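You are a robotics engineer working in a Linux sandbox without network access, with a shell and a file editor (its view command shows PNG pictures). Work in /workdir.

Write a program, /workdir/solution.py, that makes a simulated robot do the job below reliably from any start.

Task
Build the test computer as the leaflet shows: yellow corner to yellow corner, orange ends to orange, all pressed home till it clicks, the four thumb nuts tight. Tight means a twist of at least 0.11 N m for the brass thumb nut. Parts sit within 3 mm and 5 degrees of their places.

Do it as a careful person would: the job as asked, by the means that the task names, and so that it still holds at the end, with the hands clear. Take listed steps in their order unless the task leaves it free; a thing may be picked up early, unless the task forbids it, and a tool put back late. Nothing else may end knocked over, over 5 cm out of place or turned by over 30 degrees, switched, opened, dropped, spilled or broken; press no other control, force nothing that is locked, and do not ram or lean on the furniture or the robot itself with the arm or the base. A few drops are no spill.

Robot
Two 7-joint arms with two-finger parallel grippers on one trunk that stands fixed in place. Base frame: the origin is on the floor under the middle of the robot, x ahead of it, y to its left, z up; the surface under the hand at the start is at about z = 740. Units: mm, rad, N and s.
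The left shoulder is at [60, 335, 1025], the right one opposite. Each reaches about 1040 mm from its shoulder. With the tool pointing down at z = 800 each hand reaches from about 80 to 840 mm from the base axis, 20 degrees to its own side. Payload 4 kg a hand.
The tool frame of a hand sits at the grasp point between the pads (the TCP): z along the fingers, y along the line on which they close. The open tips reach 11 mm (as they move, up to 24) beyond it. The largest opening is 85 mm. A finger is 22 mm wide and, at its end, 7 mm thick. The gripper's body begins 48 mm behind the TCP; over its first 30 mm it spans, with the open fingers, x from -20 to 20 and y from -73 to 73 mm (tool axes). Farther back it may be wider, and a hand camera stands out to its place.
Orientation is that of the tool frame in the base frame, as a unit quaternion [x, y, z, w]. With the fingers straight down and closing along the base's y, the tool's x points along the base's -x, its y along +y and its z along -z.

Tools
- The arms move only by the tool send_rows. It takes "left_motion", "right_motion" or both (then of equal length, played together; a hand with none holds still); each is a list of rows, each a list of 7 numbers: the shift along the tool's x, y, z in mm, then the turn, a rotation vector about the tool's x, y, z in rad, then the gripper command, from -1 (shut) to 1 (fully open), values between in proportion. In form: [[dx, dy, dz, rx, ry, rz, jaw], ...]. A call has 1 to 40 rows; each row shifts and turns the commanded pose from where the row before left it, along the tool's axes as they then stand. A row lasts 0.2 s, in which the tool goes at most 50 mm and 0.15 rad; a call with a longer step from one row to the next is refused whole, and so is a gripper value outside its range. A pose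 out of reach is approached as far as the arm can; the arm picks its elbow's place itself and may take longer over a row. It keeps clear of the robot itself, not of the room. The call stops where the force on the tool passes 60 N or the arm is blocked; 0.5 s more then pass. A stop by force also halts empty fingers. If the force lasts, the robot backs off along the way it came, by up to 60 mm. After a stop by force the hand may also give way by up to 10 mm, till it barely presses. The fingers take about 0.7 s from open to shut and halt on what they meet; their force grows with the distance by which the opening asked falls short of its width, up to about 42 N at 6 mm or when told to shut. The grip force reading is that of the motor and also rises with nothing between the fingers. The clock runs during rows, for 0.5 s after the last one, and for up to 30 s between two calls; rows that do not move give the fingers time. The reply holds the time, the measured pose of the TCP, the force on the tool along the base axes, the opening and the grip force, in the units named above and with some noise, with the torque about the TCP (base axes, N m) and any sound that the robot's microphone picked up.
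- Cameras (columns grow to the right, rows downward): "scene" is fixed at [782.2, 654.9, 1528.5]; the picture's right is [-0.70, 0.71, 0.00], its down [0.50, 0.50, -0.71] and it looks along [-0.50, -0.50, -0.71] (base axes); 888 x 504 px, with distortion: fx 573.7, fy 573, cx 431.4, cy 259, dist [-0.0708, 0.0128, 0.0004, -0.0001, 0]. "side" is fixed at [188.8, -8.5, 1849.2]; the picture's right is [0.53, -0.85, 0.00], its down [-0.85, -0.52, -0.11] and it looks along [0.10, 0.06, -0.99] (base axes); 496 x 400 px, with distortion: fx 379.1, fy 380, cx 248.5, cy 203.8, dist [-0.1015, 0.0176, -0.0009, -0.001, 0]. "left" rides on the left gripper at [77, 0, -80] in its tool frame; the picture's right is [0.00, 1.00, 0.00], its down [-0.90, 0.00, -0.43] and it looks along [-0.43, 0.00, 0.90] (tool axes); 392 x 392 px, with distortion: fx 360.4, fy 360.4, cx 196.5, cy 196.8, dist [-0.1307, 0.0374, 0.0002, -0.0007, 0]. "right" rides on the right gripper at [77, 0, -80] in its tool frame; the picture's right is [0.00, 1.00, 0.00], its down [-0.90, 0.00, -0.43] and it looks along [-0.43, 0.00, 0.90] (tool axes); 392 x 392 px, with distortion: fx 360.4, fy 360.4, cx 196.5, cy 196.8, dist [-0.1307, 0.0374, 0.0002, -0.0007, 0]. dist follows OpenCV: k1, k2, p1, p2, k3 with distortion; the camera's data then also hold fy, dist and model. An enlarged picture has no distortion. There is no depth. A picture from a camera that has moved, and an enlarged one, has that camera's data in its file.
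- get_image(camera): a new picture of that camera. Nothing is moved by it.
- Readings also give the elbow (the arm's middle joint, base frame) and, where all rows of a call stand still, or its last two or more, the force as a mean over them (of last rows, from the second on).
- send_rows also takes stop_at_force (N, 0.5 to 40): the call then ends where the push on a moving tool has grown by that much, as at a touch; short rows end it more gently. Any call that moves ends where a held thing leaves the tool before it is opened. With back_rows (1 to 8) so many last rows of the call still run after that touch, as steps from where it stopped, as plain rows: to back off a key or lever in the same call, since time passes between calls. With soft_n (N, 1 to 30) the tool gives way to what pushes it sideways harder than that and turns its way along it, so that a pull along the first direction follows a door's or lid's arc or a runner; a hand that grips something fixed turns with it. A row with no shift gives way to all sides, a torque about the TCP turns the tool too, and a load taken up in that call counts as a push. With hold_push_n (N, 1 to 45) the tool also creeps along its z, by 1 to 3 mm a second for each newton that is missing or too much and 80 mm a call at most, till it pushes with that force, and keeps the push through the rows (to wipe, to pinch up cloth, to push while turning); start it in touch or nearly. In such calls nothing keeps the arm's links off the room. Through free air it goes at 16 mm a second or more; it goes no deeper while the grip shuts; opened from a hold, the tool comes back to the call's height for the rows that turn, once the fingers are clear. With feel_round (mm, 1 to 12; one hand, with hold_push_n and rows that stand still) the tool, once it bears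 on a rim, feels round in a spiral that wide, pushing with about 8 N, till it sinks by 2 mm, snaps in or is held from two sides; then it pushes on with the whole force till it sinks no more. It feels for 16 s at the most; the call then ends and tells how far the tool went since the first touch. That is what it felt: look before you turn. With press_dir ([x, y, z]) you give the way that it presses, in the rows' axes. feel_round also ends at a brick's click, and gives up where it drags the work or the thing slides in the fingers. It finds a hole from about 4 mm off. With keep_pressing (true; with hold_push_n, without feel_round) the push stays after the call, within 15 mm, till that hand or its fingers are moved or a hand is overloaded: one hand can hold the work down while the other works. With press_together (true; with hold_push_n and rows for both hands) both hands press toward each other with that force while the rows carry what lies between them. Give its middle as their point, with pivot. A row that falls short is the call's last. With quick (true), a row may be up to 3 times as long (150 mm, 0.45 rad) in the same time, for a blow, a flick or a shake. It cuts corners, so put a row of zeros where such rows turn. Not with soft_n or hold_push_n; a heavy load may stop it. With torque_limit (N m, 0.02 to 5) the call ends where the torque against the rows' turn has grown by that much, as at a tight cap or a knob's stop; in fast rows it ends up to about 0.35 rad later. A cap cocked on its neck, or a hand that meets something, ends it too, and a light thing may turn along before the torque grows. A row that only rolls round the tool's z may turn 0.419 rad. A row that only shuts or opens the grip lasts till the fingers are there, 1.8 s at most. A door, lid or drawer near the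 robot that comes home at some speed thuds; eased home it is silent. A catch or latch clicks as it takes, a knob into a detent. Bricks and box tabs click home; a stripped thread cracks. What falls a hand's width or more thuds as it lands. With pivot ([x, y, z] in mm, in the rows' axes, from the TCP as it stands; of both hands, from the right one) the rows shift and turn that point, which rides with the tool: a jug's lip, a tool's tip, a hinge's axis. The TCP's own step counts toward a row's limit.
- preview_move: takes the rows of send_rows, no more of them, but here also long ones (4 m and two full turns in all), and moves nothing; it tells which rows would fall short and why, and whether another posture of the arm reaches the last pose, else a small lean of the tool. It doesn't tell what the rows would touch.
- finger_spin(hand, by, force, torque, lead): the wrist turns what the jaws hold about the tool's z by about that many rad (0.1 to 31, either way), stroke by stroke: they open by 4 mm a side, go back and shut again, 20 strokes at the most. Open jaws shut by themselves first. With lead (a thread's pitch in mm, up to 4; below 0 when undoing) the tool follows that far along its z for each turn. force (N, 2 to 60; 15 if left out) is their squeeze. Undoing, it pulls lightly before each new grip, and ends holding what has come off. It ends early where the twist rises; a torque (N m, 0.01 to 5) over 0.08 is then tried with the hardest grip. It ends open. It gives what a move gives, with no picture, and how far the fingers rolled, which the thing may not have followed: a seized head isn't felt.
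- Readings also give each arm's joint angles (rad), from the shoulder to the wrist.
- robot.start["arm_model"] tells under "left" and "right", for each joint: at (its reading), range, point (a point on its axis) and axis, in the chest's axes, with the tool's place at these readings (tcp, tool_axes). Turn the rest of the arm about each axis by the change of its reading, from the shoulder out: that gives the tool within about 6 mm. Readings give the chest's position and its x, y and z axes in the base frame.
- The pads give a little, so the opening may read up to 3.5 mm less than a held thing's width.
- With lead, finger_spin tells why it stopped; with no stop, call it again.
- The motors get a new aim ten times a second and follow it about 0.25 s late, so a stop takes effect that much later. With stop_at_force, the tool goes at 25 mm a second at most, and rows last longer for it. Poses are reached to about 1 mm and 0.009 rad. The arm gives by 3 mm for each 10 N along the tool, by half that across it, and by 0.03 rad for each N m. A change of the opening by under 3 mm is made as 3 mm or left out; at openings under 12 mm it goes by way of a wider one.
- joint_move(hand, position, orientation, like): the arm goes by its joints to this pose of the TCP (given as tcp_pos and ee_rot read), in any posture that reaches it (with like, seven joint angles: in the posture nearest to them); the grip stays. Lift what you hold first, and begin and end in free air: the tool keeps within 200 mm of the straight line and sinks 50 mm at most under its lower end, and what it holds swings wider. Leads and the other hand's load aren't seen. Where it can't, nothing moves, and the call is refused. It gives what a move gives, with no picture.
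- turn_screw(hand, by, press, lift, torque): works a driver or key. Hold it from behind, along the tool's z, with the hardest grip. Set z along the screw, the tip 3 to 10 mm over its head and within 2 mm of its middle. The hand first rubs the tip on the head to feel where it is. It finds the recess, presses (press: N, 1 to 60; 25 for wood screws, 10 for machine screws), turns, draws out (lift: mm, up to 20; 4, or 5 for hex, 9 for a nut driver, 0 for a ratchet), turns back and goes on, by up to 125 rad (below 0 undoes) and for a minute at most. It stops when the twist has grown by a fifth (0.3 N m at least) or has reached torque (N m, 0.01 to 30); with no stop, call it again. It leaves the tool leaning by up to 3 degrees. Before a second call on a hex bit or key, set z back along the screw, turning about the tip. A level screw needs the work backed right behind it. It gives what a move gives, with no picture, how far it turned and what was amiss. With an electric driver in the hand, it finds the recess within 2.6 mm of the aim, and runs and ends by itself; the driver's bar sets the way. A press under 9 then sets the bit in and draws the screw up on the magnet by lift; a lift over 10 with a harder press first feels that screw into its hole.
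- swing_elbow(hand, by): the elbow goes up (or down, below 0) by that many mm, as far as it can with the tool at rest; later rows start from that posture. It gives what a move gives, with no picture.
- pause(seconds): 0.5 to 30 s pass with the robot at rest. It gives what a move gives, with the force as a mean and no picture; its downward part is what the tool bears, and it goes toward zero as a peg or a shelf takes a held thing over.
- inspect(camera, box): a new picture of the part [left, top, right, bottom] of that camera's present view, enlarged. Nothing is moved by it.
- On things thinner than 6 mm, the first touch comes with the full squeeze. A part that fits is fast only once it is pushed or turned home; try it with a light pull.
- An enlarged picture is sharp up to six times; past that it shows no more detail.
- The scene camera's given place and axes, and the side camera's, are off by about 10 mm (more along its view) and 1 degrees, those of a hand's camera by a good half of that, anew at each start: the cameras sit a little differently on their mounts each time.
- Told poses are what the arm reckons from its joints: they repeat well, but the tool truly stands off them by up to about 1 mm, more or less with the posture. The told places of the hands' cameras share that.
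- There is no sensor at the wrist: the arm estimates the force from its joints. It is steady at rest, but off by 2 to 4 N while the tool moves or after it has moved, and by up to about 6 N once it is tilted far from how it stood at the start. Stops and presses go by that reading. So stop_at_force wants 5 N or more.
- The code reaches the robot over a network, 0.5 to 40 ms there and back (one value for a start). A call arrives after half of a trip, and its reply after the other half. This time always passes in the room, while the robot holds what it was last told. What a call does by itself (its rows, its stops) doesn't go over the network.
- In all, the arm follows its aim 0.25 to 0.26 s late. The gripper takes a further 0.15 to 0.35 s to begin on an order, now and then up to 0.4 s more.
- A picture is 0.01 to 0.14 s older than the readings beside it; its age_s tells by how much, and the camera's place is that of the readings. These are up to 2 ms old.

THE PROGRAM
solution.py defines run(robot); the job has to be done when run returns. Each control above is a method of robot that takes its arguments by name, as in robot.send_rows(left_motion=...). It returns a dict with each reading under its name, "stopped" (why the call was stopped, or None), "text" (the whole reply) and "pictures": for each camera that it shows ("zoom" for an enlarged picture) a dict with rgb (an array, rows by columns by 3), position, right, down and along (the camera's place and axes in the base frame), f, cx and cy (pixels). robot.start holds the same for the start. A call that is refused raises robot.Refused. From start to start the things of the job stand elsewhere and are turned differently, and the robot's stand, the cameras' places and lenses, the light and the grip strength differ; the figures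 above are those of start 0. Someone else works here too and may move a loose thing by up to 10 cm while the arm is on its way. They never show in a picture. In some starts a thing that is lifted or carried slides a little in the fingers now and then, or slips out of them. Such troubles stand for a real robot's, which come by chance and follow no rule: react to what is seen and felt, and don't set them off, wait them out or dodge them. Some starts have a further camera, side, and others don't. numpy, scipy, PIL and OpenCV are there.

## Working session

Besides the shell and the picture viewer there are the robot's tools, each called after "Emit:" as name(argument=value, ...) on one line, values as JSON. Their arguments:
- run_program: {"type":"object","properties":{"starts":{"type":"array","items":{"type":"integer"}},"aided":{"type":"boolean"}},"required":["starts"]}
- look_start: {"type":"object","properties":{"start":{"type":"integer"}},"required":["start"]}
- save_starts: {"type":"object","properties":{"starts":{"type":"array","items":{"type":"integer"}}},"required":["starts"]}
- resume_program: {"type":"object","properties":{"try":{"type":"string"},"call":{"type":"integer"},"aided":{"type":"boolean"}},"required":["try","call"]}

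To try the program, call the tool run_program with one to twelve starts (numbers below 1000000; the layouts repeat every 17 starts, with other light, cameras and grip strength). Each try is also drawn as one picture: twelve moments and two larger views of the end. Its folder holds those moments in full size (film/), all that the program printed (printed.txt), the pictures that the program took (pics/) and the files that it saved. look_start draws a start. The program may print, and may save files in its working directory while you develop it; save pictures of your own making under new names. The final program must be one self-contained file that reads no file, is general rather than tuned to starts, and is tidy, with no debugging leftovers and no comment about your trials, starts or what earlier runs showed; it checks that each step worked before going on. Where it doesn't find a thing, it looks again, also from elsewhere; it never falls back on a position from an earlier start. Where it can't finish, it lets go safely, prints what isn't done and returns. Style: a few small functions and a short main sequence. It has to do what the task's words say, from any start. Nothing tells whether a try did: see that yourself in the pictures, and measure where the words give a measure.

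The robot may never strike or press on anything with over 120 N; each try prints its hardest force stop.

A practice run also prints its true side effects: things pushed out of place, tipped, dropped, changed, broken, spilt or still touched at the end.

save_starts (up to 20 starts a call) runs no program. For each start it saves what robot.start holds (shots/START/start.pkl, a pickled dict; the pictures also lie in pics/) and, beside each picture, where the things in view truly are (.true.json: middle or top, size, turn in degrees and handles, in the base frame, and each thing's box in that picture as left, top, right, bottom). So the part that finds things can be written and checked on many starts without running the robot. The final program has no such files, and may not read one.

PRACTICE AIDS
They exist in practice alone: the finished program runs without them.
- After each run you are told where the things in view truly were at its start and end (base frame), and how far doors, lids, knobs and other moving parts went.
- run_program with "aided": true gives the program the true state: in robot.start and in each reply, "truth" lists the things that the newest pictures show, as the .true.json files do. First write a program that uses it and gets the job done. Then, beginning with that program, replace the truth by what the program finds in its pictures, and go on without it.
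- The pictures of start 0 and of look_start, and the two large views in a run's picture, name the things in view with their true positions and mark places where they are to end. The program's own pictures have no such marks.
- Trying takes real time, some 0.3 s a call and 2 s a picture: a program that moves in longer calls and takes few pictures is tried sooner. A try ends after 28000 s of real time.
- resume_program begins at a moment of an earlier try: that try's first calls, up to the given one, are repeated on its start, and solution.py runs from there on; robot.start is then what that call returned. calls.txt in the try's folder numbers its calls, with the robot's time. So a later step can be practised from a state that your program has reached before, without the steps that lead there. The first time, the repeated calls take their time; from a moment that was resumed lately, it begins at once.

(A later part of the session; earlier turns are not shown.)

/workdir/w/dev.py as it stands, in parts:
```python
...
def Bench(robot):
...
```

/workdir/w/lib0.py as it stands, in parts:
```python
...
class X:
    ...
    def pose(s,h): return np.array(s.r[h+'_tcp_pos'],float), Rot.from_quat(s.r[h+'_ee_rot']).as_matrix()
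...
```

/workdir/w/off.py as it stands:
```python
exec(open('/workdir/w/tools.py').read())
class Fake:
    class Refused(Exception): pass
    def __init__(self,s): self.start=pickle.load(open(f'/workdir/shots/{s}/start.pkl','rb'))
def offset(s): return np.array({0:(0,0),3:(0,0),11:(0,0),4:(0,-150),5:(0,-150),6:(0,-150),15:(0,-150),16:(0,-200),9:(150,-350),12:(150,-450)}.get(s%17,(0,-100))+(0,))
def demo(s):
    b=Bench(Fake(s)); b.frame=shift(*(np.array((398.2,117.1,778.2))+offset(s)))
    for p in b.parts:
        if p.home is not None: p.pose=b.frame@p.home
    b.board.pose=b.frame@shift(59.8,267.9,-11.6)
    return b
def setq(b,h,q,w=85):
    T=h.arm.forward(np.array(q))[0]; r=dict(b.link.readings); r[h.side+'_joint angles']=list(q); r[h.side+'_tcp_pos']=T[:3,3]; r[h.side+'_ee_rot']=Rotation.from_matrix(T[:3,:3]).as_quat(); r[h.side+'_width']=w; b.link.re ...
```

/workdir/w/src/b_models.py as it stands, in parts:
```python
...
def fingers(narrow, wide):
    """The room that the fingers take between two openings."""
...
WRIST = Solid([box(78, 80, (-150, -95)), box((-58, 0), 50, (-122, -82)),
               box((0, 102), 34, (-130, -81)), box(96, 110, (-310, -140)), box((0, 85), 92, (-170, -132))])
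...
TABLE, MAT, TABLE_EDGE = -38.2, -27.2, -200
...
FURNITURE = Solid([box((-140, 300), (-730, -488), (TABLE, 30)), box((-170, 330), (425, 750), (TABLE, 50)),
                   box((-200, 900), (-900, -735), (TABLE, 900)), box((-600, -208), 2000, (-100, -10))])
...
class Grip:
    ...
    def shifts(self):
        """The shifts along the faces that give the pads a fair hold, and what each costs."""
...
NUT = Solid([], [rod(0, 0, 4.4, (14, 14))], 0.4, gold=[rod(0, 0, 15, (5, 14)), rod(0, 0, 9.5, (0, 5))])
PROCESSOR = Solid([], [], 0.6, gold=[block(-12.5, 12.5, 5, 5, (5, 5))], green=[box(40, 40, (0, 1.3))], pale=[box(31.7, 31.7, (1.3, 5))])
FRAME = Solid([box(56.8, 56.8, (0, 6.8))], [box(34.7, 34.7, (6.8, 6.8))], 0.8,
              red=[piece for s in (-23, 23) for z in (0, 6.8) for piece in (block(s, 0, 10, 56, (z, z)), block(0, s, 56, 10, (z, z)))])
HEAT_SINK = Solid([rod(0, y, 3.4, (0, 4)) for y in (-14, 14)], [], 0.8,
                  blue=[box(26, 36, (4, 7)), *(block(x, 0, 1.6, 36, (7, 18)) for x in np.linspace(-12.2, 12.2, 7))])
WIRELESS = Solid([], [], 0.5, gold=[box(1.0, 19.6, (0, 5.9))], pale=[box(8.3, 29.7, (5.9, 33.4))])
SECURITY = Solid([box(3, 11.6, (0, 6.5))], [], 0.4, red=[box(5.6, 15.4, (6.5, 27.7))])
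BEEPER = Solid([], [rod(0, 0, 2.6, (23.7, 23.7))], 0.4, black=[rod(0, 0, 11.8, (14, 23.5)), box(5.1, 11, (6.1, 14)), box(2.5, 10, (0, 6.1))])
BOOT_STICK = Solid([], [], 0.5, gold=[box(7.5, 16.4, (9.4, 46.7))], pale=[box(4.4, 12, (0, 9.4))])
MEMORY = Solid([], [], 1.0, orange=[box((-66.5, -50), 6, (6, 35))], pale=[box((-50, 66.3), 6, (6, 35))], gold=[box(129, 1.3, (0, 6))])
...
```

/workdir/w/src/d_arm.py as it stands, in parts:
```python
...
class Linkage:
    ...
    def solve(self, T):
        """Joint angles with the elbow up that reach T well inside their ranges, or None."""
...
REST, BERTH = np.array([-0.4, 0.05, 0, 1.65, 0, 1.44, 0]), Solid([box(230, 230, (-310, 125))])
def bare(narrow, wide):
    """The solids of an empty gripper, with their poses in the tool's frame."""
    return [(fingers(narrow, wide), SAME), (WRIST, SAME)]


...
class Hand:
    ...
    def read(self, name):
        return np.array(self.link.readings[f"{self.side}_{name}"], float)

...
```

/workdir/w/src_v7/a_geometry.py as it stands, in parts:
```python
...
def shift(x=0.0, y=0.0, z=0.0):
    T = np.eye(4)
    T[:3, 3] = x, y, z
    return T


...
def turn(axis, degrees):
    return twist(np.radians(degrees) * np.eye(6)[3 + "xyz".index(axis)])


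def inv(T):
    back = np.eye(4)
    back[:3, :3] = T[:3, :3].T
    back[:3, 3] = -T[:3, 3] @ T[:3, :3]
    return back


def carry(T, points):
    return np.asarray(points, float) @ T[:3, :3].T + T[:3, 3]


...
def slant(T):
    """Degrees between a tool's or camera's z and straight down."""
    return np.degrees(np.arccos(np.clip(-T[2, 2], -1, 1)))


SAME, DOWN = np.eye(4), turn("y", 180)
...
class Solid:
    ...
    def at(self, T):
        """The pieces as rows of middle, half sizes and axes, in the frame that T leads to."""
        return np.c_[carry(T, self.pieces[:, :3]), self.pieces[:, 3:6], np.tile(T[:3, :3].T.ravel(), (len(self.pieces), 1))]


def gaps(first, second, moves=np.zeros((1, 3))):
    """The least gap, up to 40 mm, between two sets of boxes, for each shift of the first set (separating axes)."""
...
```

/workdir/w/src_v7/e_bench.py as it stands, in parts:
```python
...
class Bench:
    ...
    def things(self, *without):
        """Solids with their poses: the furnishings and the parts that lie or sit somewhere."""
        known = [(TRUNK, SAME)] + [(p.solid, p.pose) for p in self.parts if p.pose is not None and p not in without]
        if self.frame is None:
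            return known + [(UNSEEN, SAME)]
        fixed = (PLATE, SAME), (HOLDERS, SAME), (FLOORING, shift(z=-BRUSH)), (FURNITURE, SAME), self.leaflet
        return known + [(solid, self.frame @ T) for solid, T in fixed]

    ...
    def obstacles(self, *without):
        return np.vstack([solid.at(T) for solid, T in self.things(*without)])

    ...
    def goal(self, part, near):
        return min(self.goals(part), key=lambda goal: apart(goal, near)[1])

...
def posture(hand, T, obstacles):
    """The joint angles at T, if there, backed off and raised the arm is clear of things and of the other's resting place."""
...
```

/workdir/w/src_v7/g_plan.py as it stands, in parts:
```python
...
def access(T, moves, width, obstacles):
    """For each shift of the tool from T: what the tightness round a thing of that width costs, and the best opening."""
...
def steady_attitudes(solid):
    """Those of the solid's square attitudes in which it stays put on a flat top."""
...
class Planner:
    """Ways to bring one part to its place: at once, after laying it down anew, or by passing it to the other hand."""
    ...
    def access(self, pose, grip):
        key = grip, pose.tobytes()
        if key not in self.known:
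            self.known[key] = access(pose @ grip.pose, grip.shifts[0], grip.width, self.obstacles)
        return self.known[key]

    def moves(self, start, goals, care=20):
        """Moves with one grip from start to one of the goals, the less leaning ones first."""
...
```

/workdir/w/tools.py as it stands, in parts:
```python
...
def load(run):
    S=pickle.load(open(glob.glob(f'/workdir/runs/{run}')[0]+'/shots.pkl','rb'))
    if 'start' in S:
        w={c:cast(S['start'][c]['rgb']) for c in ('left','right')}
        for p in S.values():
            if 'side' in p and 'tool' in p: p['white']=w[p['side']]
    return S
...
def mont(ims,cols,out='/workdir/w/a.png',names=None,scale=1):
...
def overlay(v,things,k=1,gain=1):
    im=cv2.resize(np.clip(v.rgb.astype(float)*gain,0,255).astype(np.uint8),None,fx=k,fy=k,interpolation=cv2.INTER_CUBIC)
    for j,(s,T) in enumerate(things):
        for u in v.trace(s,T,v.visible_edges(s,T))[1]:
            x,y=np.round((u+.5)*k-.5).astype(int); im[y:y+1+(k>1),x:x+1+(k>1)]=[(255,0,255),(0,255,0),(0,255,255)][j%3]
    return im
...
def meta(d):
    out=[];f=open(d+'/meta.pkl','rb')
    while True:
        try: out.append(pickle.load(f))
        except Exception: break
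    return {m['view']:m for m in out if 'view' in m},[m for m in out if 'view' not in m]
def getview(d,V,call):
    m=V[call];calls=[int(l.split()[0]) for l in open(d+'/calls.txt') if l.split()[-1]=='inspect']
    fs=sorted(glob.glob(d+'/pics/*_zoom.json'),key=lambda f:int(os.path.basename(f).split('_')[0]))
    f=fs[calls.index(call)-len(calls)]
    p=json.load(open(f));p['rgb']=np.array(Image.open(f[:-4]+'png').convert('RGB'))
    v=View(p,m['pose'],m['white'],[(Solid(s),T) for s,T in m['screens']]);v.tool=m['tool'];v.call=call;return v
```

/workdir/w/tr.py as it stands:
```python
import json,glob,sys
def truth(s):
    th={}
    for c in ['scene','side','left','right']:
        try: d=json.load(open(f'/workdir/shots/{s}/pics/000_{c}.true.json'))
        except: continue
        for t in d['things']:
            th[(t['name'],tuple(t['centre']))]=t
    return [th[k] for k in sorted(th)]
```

View /workdir/runs/029_start132/film.png

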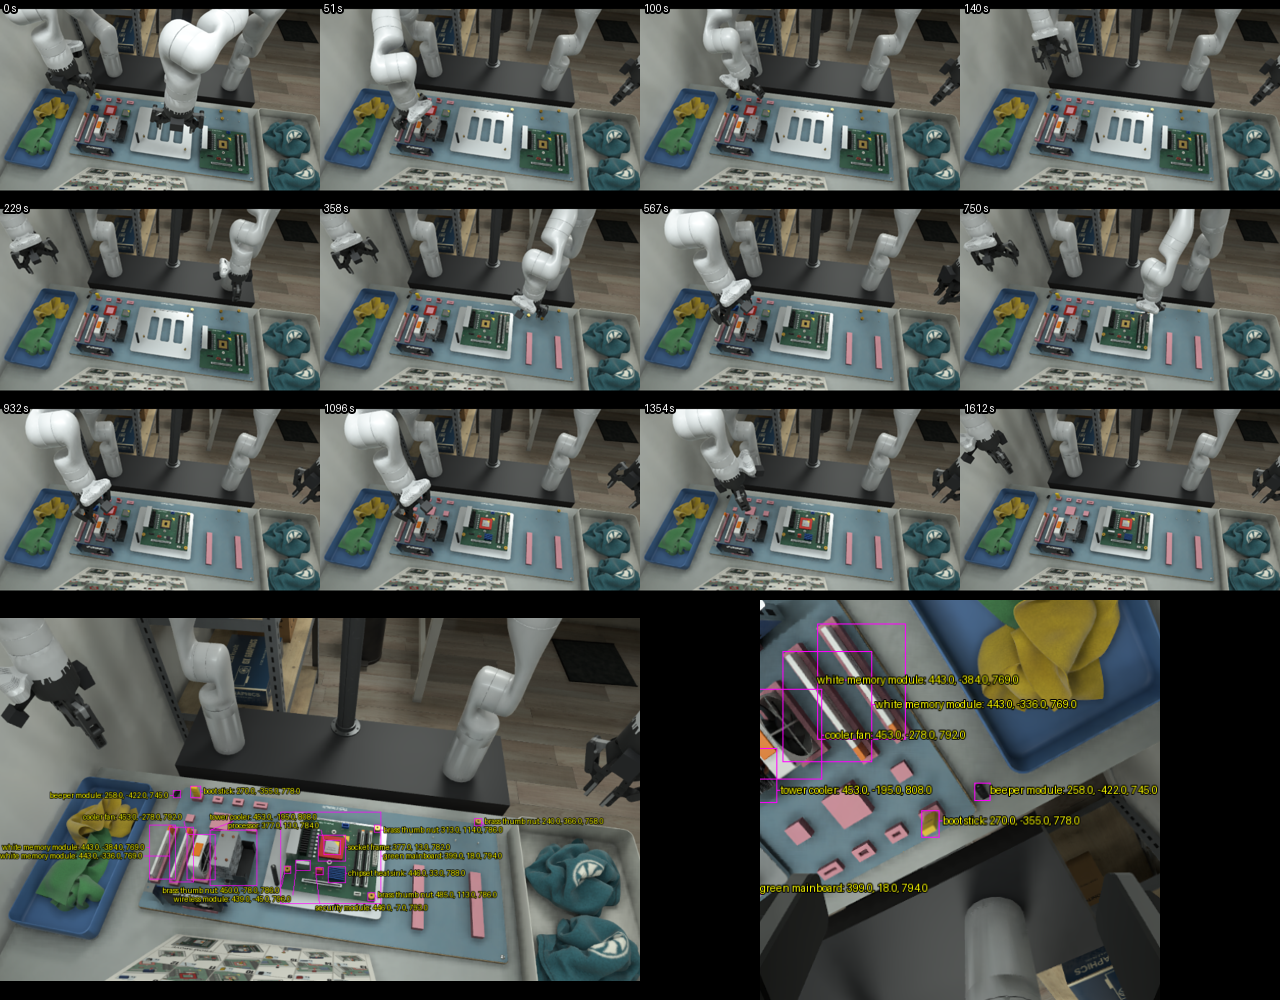

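```bash
cd /workdir; cat w/pl.py; cat > w/st.py <<'E'
exec(open('/workdir/w/tools.py').read())
import gzip
class FakeRobot:
    class Refused(Exception): pass
    def __init__(self,start): self.start=start
def from_state(run,label):
    for f in sorted(glob.glob('/workdir/runs/%s/state_*.pkl'%run),key=os.path.getmtime):
        st=pickle.load(gzip.open(f,'rb'))
        if st['label'].startswith('before %d '%label): break
    else: return None
    b=Bench(FakeRobot(st['start'])); b.frame=st['frame']; b.leaflet=globals()[st['leaflet'][0]],st['leaflet'][1]
    for p,d in zip(b.parts,st['parts']): vars(p).update(d)
    for h,d in zip(b.hands,st['hands']):
        vars(h).update(d); b.link.readings[h.side+'_joint angles']=list(REST)
    return b
def sm(m): return '%s c%.0f w%.0f o%.0f g%.0f'%(m.hand.side[0],m.cost,m.grip.width,m.opening,slant(m.goal@m.place))
E
cat > w/t37.py <<'E'
exec(open('/workdir/w/st.py').read())
b=from_state('029_start132',9); p=b.parts[9]
P=Planner(b,p)
names=[]
for s,T in b.things(p): names+= [next((k for k,v in globals().items() if v is s and k.isupper()),'?')+str(i) for i in range(len(s.pieces))]
import collections
for g in p.grips:
    lean=slant(p.pose@g.pose)
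    if lean<35 and len(g.shifts[0]):
        T=p.pose@g.pose
        o=np.clip(g.width+5,12,85)
        gp=gaps(fingers(g.width,o).at(T),P.obstacles,g.shifts[0]@T[:3,:3].T); k=gp.argmax()
        TT=T@shift(*g.shifts[0][k]); each=[gaps(fingers(g.width,o).at(TT),P.obstacles[[i]])[0] for i in range(len(names))]
        print('w%.0f lean %.0f'%(g.width,lean),np.round(T[:3,2],2),'gap %.1f'%gp[k],names[int(np.argmin(each))],[h.arm.solve(TT) is not None for h in b.hands],[posture(h,TT,P.obstacles) is not None for h in b.hands]) if gp[k]>-1.5 else 0
E
python3 w/t37.py | head -40
```

```text
# offline planner test on recognised poses
exec(open('/workdir/w/off.py').read())
sys.path.insert(0,'/workdir/w')
from tr import truth
rec={}
for f in sorted(glob.glob('/workdir/w/rec_*.pkl'))+glob.glob('/workdir/w/new_*.pkl'): rec.update(pickle.load(open(f,'rb')))
def sm(m): return '%s c%.0f w%.0f o%.0f/%.0f g%.0f'%(m.hand.side[0],m.cost,m.grip.width,m.opening,m.release,slant(m.goal@m.place))
def stock(s):
    c='/workdir/w/stock_%d.pkl'%s
    if os.path.exists(c): return pickle.load(open(c,'rb'))
    for d in sorted(glob.glob('/workdir/runs/*_start*'),reverse=True):
        if int(d.split('start')[-1].split('_')[0])%17==s and os.path.exists(d+'/meta.pkl'):
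            for m in meta(d)[1]:
                if 'stock' in m and all(p is not None for p in m['stock']):
                    pickle.dump(m,open(c,'wb')); return m
def setup(s):
    b=demo(s); m=stock(s)
    if m:
        b.frame=m['frame']; b.leaflet=globals()[m['leaflet'][0]],m['leaflet'][1]
        for p,T in zip(b.parts,m['stock']): p.pose=T
        return b
    nuts=[T for (a,n),T in rec.items() if a==s and n.startswith('nut')]
    tn=[t for t in truth(s) if t['name'].startswith('brass')]
    for k,t in zip((1,2,3,16),tn):
        c=[T for T in nuts if np.linalg.norm(carry(T,NUT.middle)-t['centre'])<5]
        b.parts[k].pose=c[0] if c else shift(*t['centre'])@turn('x',t['tilt'])@shift(*-NUT.middle)
    for k,n in ((6,'sink'),(7,'wireless'),(9,'beeper'),(13,'cooler'),(14,'fan'),(15,'card')):
        if (s,n) in rec and s!=3 or k<10: b.parts[k].pose=rec.get((s,n),b.parts[k].pose)
    L={0:(244,13,5.8),1:(235,-55,2),2:(220,-100,1.5),3:(227,-115,2.5),4:(226,16,0),5:(226,107,-2.7),8:(231,27,4),12:(228,75,2.9),15:(233,30,4.6),16:(243,-97,5.6)}
    if s in L: b.leaflet=LEAFLET_STAND,shift(*L[s][:2],TABLE)@turn('z',L[s][2])@turn('y',-52)
    return b
def sname(solid): return next((k for k, v in globals().items() if v is solid and k.isupper()), '?')
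def why(b,part,pose,grips=None,top=8,limit=81):
    things=b.things(part); out=[]; P_=Planner(b,part)
    for i,g in enumerate(part.grips):
        T=pose@g.pose
        if slant(T)>limit or not len(g.shifts[0]): continue
        mv=g.shifts[0]@T[:3,:3].T
        G=[(gaps(s.at(T),o.at(P),mv)-6*(s is WRIST),sname(o) if o is not FLOORING else 'floor',sname(s)) for s,_ in bare(g.width,min(g.width+5,85)) for o,P in things]
        A=np.array([x[0] for x in G]); k=A.min(0).argmax(); j=A[:,k].argmin()
        ik=''.join(h.side[0] for h in b.hands if h.arm.solve(T) is not None)
        rk=''.join(h.side[0] for h in b.hands if posture(h,T,P_.obstacles) is not None)
        out.append((-A[j,k]+50*(not ik),'   grip %d w%.0f slant %.0f gap %.1f %s ik %s reach %s cost %.1f'%(i,g.width,slant(T),A[j,k],G[j][1:],ik,rk,(P_.access(pose,g)[0]+g.shifts[1]).min())))
    for _,l in sorted(out)[:top]: print(l)
    print('   (%d grips, %d upright enough)'%(len(part.grips),len(out)))
w12 lean 31 [ 0.52 -0.01 -0.85] gap 0.3 FLOORING1 [False, False] [False, False]
w12 lean 31 [ 0.52 -0.01 -0.85] gap 0.3 FLOORING1 [False, False] [False, False]
```

```bash
cd /workdir; cat >> w/st.py <<'E'
def sname(solid): return next((k for k, v in globals().items() if v is solid and k.isupper()), '?')
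def why(b,part,pose,top=8,limit=66):
    things=b.things(part); out=[]; P_=Planner(b,part)
    for i,g in enumerate(part.grips):
        T=pose@g.pose
        if slant(T)>limit or not len(g.shifts[0]): continue
        mv=g.shifts[0]@T[:3,:3].T
        G=[(gaps(s.at(T),o.at(P),mv)-6*(s is WRIST),sname(o),sname(s)) for s,_ in bare(g.width,min(g.width+5,85)) for o,P in things]
        A=np.array([x[0] for x in G]); k=A.min(0).argmax(); j=A[:,k].argmin(); TT=T@shift(*g.shifts[0][k])
        ik=''.join(h.side[0] for h in b.hands if h.arm.solve(TT) is not None)
        rk=''.join(h.side[0] for h in b.hands if posture(h,TT,P_.obstacles) is not None)
        out.append((-A[j,k]+50*(not ik),'   grip %d w%.0f z %s y %s gap %.1f %s ik %s reach %s cost %.1f'%(i,g.width,np.round(T[:3,2],1),np.round(T[:3,1],1),A[j,k],G[j][1:],ik,rk,(P_.access(pose,g)[0]+g.shifts[1]).min())))
    for _,l in sorted(out)[:top]: print(l)
    print('   (%d grips, %d upright enough)'%(len(part.grips),len(out)))
E
cat > w/t37.py <<'E'
exec(open('/workdir/w/st.py').read())
b=from_state('029_start132',9); p=b.parts[9]
print(inv(b.frame)@p.pose)
why(b,p,p.pose,12)
E
python3 w/t37.py | head -40; python3 - <<'E'
exec(open('/workdir/w/tools.py').read())
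import glob
ims=[np.array(Image.open(f'/workdir/shots/{s}/pics/'+[f for f in sorted(os.listdir(f'/workdir/shots/{s}/pics')) if f.endswith('scene.png')][0]).convert('RGB')) for s in (0,1,4,9,12,16)]
mont(ims,2,scale=0.75)
E
```

```text
[[  -0.36   -0.01    0.93 -151.99]
 [   0.     -1.     -0.01 -439.14]
 [   0.93    0.      0.36  -37.61]
 [   0.      0.      0.      1.  ]]
   grip 368 w12 z [-0.5 -0.2 -0.9] y [-0.1 -1.   0.2] gap -3.2 ('FLOORING', '?') ik r reach r cost inf
   grip 370 w12 z [-0.3 -0.2 -0.9] y [-0.1 -1.   0.2] gap -3.3 ('FLOORING', '?') ik r reach r cost inf
   grip 371 w12 z [-0.3 -0.2 -0.9] y [ 0.1  1.  -0.2] gap -3.3 ('FLOORING', '?') ik r reach r cost inf
   grip 366 w12 z [-0.6 -0.1 -0.8] y [-0.1 -1.   0.2] gap -3.8 ('FURNITURE', '?') ik r reach r cost inf
   grip 888 w24 z [ 0.3  0.5 -0.8] y [ 0.9 -0.   0.4] gap -4.1 ('FLOORING', '?') ik r reach r cost inf
   grip 889 w24 z [ 0.3  0.5 -0.8] y [-0.9  0.  -0.4] gap -4.6 ('FURNITURE', 'WRIST') ik r reach r cost inf
   grip 442 w12 z [-0.3  0.  -0.9] y [-0. -1.  0.] gap -4.8 ('FURNITURE', '?') ik r reach r cost inf
   grip 376 w12 z [ 0.2 -0.3 -0.9] y [-0.1 -1.   0.2] gap -5.0 ('BOOT_STICK', '?') ik l reach  cost inf
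   grip 377 w12 z [ 0.2 -0.3 -0.9] y [ 0.1  1.  -0.2] gap -5.0 ('BOOT_STICK', '?') ik l reach  cost inf
   grip 1018 w11 z [-0.3  0.  -0.9] y [-0. -1.  0.] gap -5.3 ('FURNITURE', '?') ik r reach r cost inf
   grip 296 w12 z [-0.5 -0.3 -0.8] y [-0.2 -0.9  0.5] gap -5.7 ('FLOORING', '?') ik r reach r cost inf
   grip 297 w12 z [-0.5 -0.3 -0.8] y [ 0.2  0.9 -0.5] gap -5.7 ('FLOORING', '?') ik r reach r cost inf
   (1080 grips, 274 upright enough)
```

View /workdir/w/a.png

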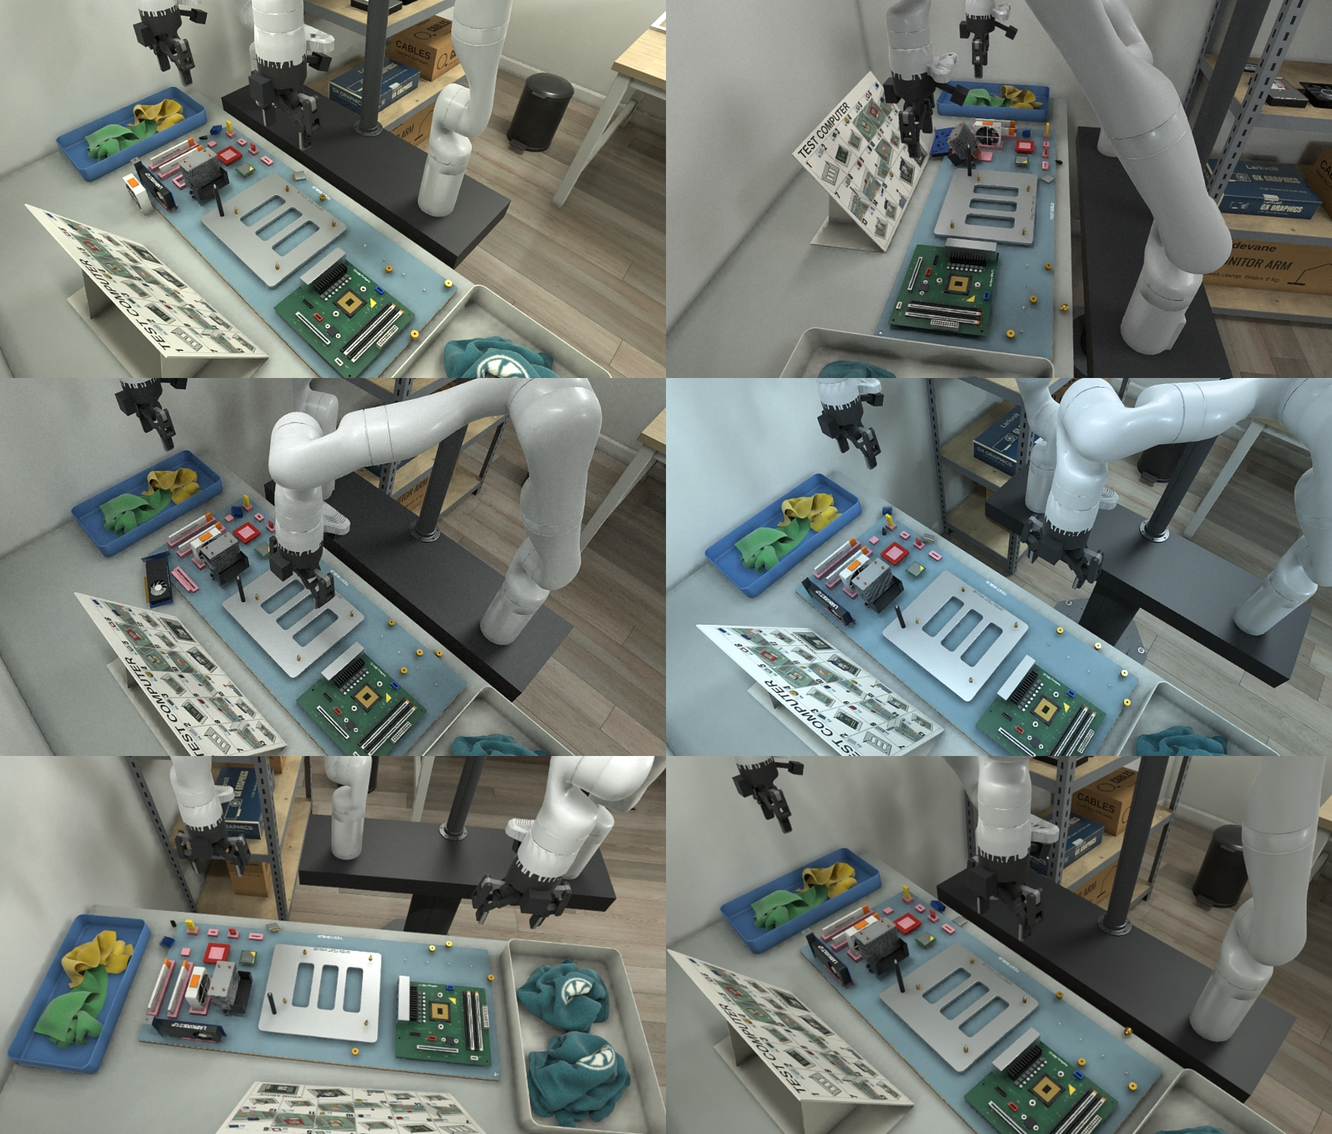

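```bash
cd /workdir; cat > w/t38.py <<'E'
exec(open('/workdir/w/st.py').read())
ims=[]
for run in ('029_start126','029_start133'):
    d='/workdir/runs/'+run; V,D=meta(d); frame=[m for m in D if 'frame' in m][0]['frame']
    for tgt in ((-60,-480,-20),(120,-480,-20),(-60,440,0),(120,440,0)):
        p=carry(frame,tgt); c=[]
        for k,m in V.items():
            if m['radius']>150:
                r=carry(inv(m['pose']),p); c.append((np.hypot(*r[:2])/r[2],k))
        c.sort(); print(run,tgt,[(round(a,2),k,np.round(carry(inv(frame),V[k]['pose'][:3,3]))) for a,k in c[:3]])
        if run.endswith('133'):
            for a,k in c[:2]: ims.append(overlay(getview(d,V,k),[(FURNITURE,frame)]))
mont(ims,4)
E
python3 w/t38.py | sed 's/np.float64//g; s/array//g'
```

```text
029_start126 (-60, -480, -20) [((-19.53), 679, ([-114.,  150.,  294.])), ((-18.03), 834, ([-115.,  148.,  294.])), ((-17.99), 837, ([126., 147., 293.]))]
029_start126 (120, -480, -20) [((-20.59), 679, ([-114.,  150.,  294.])), ((-18.86), 834, ([-115.,  148.,  294.])), ((-17.4), 837, ([126., 147., 293.]))]
029_start126 (-60, 440, 0) [((-24.41), 1061, ([ 128., -146.,  302.])), ((-24.25), 23, ([204.,  19., 266.])), ((-23.26), 751, ([ 127., -145.,  302.]))]
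029_start126 (120, 440, 0) [((-24.34), 1061, ([ 128., -146.,  302.])), ((-22.95), 751, ([ 127., -145.,  302.])), ((-22.05), 23, ([204.,  19., 266.]))]
029_start133 (-60, -480, -20) [((-22.76), 636, ([129., 135., 300.])), ((0.34), 679, ([ -20., -169.,  307.])), ((0.34), 787, ([ -19., -169.,  307.]))]
029_start133 (120, -480, -20) [((-24.82), 633, ([-13., 162., 302.])), ((-22.59), 636, ([129., 135., 300.])), ((-22.13), 629, ([ 13., -97., 271.]))]
029_start133 (-60, 440, 0) [((-81.31), 23, ([200.,  33., 273.])), ((-29.8), 783, ([ 128., -145.,  308.])), ((-29.15), 893, ([ 128., -146.,  308.]))]
029_start133 (120, 440, 0) [((-75.89), 23, ([200.,  33., 273.])), ((-29.58), 783, ([ 128., -145.,  308.])), ((-28.3), 893, ([ 128., -146.,  308.]))]
```

View /workdir/w/a.png

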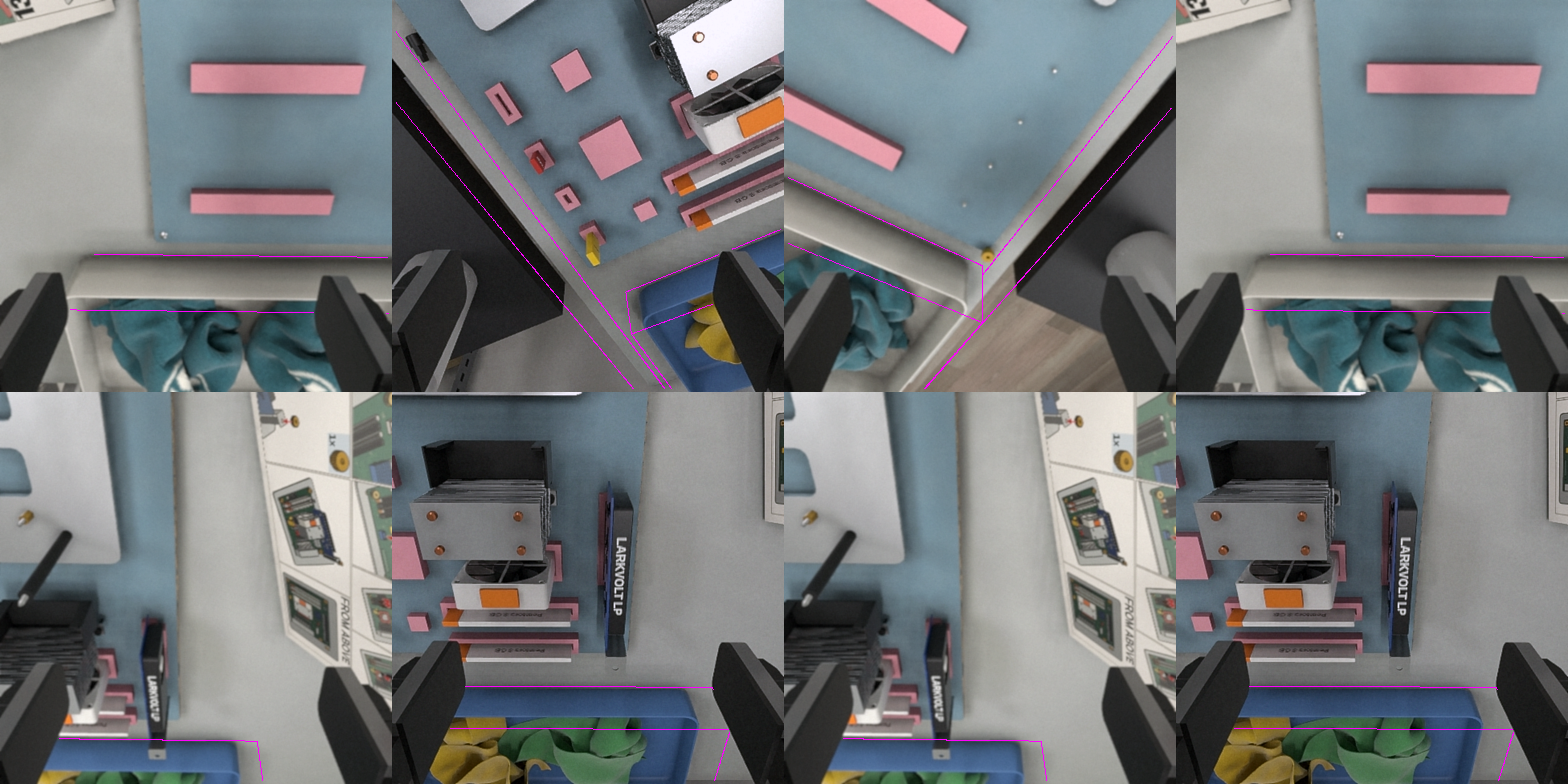

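```bash
cd /workdir; cat > w/rp.py <<'E'
# random resting poses
exec(open('/workdir/w/st.py').read())
RUNS=['029_start127','029_start130','029_start128','029_start124','028_start114','028_start118']
def lying(p,rng):
    s=p.solid
    if s is BEEPER: return [turn('y',69),turn('x',90),turn('x',90),turn('x',180)][rng.choice(4,p=(.45,.25,.2,.1))]
    if s is NUT: return [SAME,turn('x',90),turn('x',180),turn('x',65)][rng.choice(4,p=(.3,.3,.2,.2))]
    if s is HEAT_SINK: return [SAME,turn('x',90),turn('y',90),turn('x',180),turn('y',18)][rng.choice(5)]
    if s in (WIRELESS,SECURITY,BOOT_STICK): return [turn('y',90),turn('y',-90),turn('x',90)][rng.choice(3,p=(.4,.4,.2))]
    if s in (PROCESSOR,FRAME): return [SAME,turn('x',180)][rng.choice(2,p=(.8,.2))]
    if s is MEMORY: return turn('x',90)
    A=list(steady_attitudes(s)); return A[rng.integers(len(A))]
def sample_pose(b,p,rng,where):
    obst=b.obstacles(p)
    for _ in range(500):
        if where=='board': xy=rng.uniform((-90,-100),(90,100)); levels=[0]
        else:
            c=np.array((-100,260.)) if p.solid is NUT else p.home[:2,3]
            xy=c+rng.normal(0,55,2); levels=[MAT,TABLE]
            if xy[0]<-182: continue
        R=turn('z',rng.uniform(0,360))@lying(p,rng)@shift(*-p.solid.middle)
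        for z in levels:
            T=b.frame@shift(*xy,z+0.05-carry(R,p.solid.corners)[:,2].min())@R
            k=carry(inv(b.frame),carry(T,p.solid.middle))
            on_mat=-159.5<k[0]<178.5 and -422<k[1]<396.5
            if (z==MAT)!=on_mat and where!='board': continue
            if gaps(p.solid.at(shift(z=0.6)@T),obst)[0]>0.2: return T
def cases(n,where,ks,seed=0):
    rng=np.random.default_rng(seed); out=[]
    for i in range(n):
        run=RUNS[i%len(RUNS)]; k=ks[(i//len(RUNS))%len(ks)]
        if (run,k) not in BEN: BEN[run,k]=from_state(run,k)
        b=BEN[run,k]; p=b.parts[k]; out.append((run,k,sample_pose(b,p,rng,where)))
    return out
BEN={}
def bench_of(run,k):
    if (run,k) not in BEN: BEN[run,k]=from_state(run,k)
    return BEN[run,k]
if __name__=='__main__' and len(sys.argv)>1 and sys.argv[1]=='make':
    pickle.dump({'scatter':cases(288,'scatter',(1,6,7,9)),'board':cases(216,'board',(2,6,7,8,9,10),1)},open('/workdir/w/cases.pkl','wb'))
E
time python3 w/rp.py make; cat > w/t39.py <<'E'
exec(open('/workdir/w/rp.py').read())
C=pickle.load(open('/workdir/w/cases.pkl','rb')); res={}
for where in C:
    cnt=collections.Counter(); bad=[]
    for i,(run,k,T) in enumerate(C[where]):
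        if T is None: continue
        b=bench_of(run,k); p=b.parts[k]; old=p.pose; p.pose=T; P=Planner(b,p)
        ok=next(P.moves(T,[T],90),None) is not None
        cnt[p.name,ok]+=1; p.pose=old
        if not ok: bad.append(i)
    res[where]=bad; print(where,{n:'%d/%d'%(cnt[n,False],cnt[n,False]+cnt[n,True]) for n,_ in cnt},flush=True)
pickle.dump(res,open('/workdir/w/bad.pkl','wb'))
E
time python3 w/t39.py
```

```text
scatter {'thumb nut': '2/72', 'chipset heat sink': '0/72', 'wireless module': '7/72', 'beeper module': '8/72'}
board {'thumb nut': '4/36', 'chipset heat sink': '0/36', 'wireless module': '2/36', 'security module': '8/36', 'beeper module': '13/36', 'boot stick': '10/36'}
real	0m14.909s
user	0m14.680s
sys	0m0.412s

real	0m55.528s
user	0m55.217s
sys	0m0.504s
```

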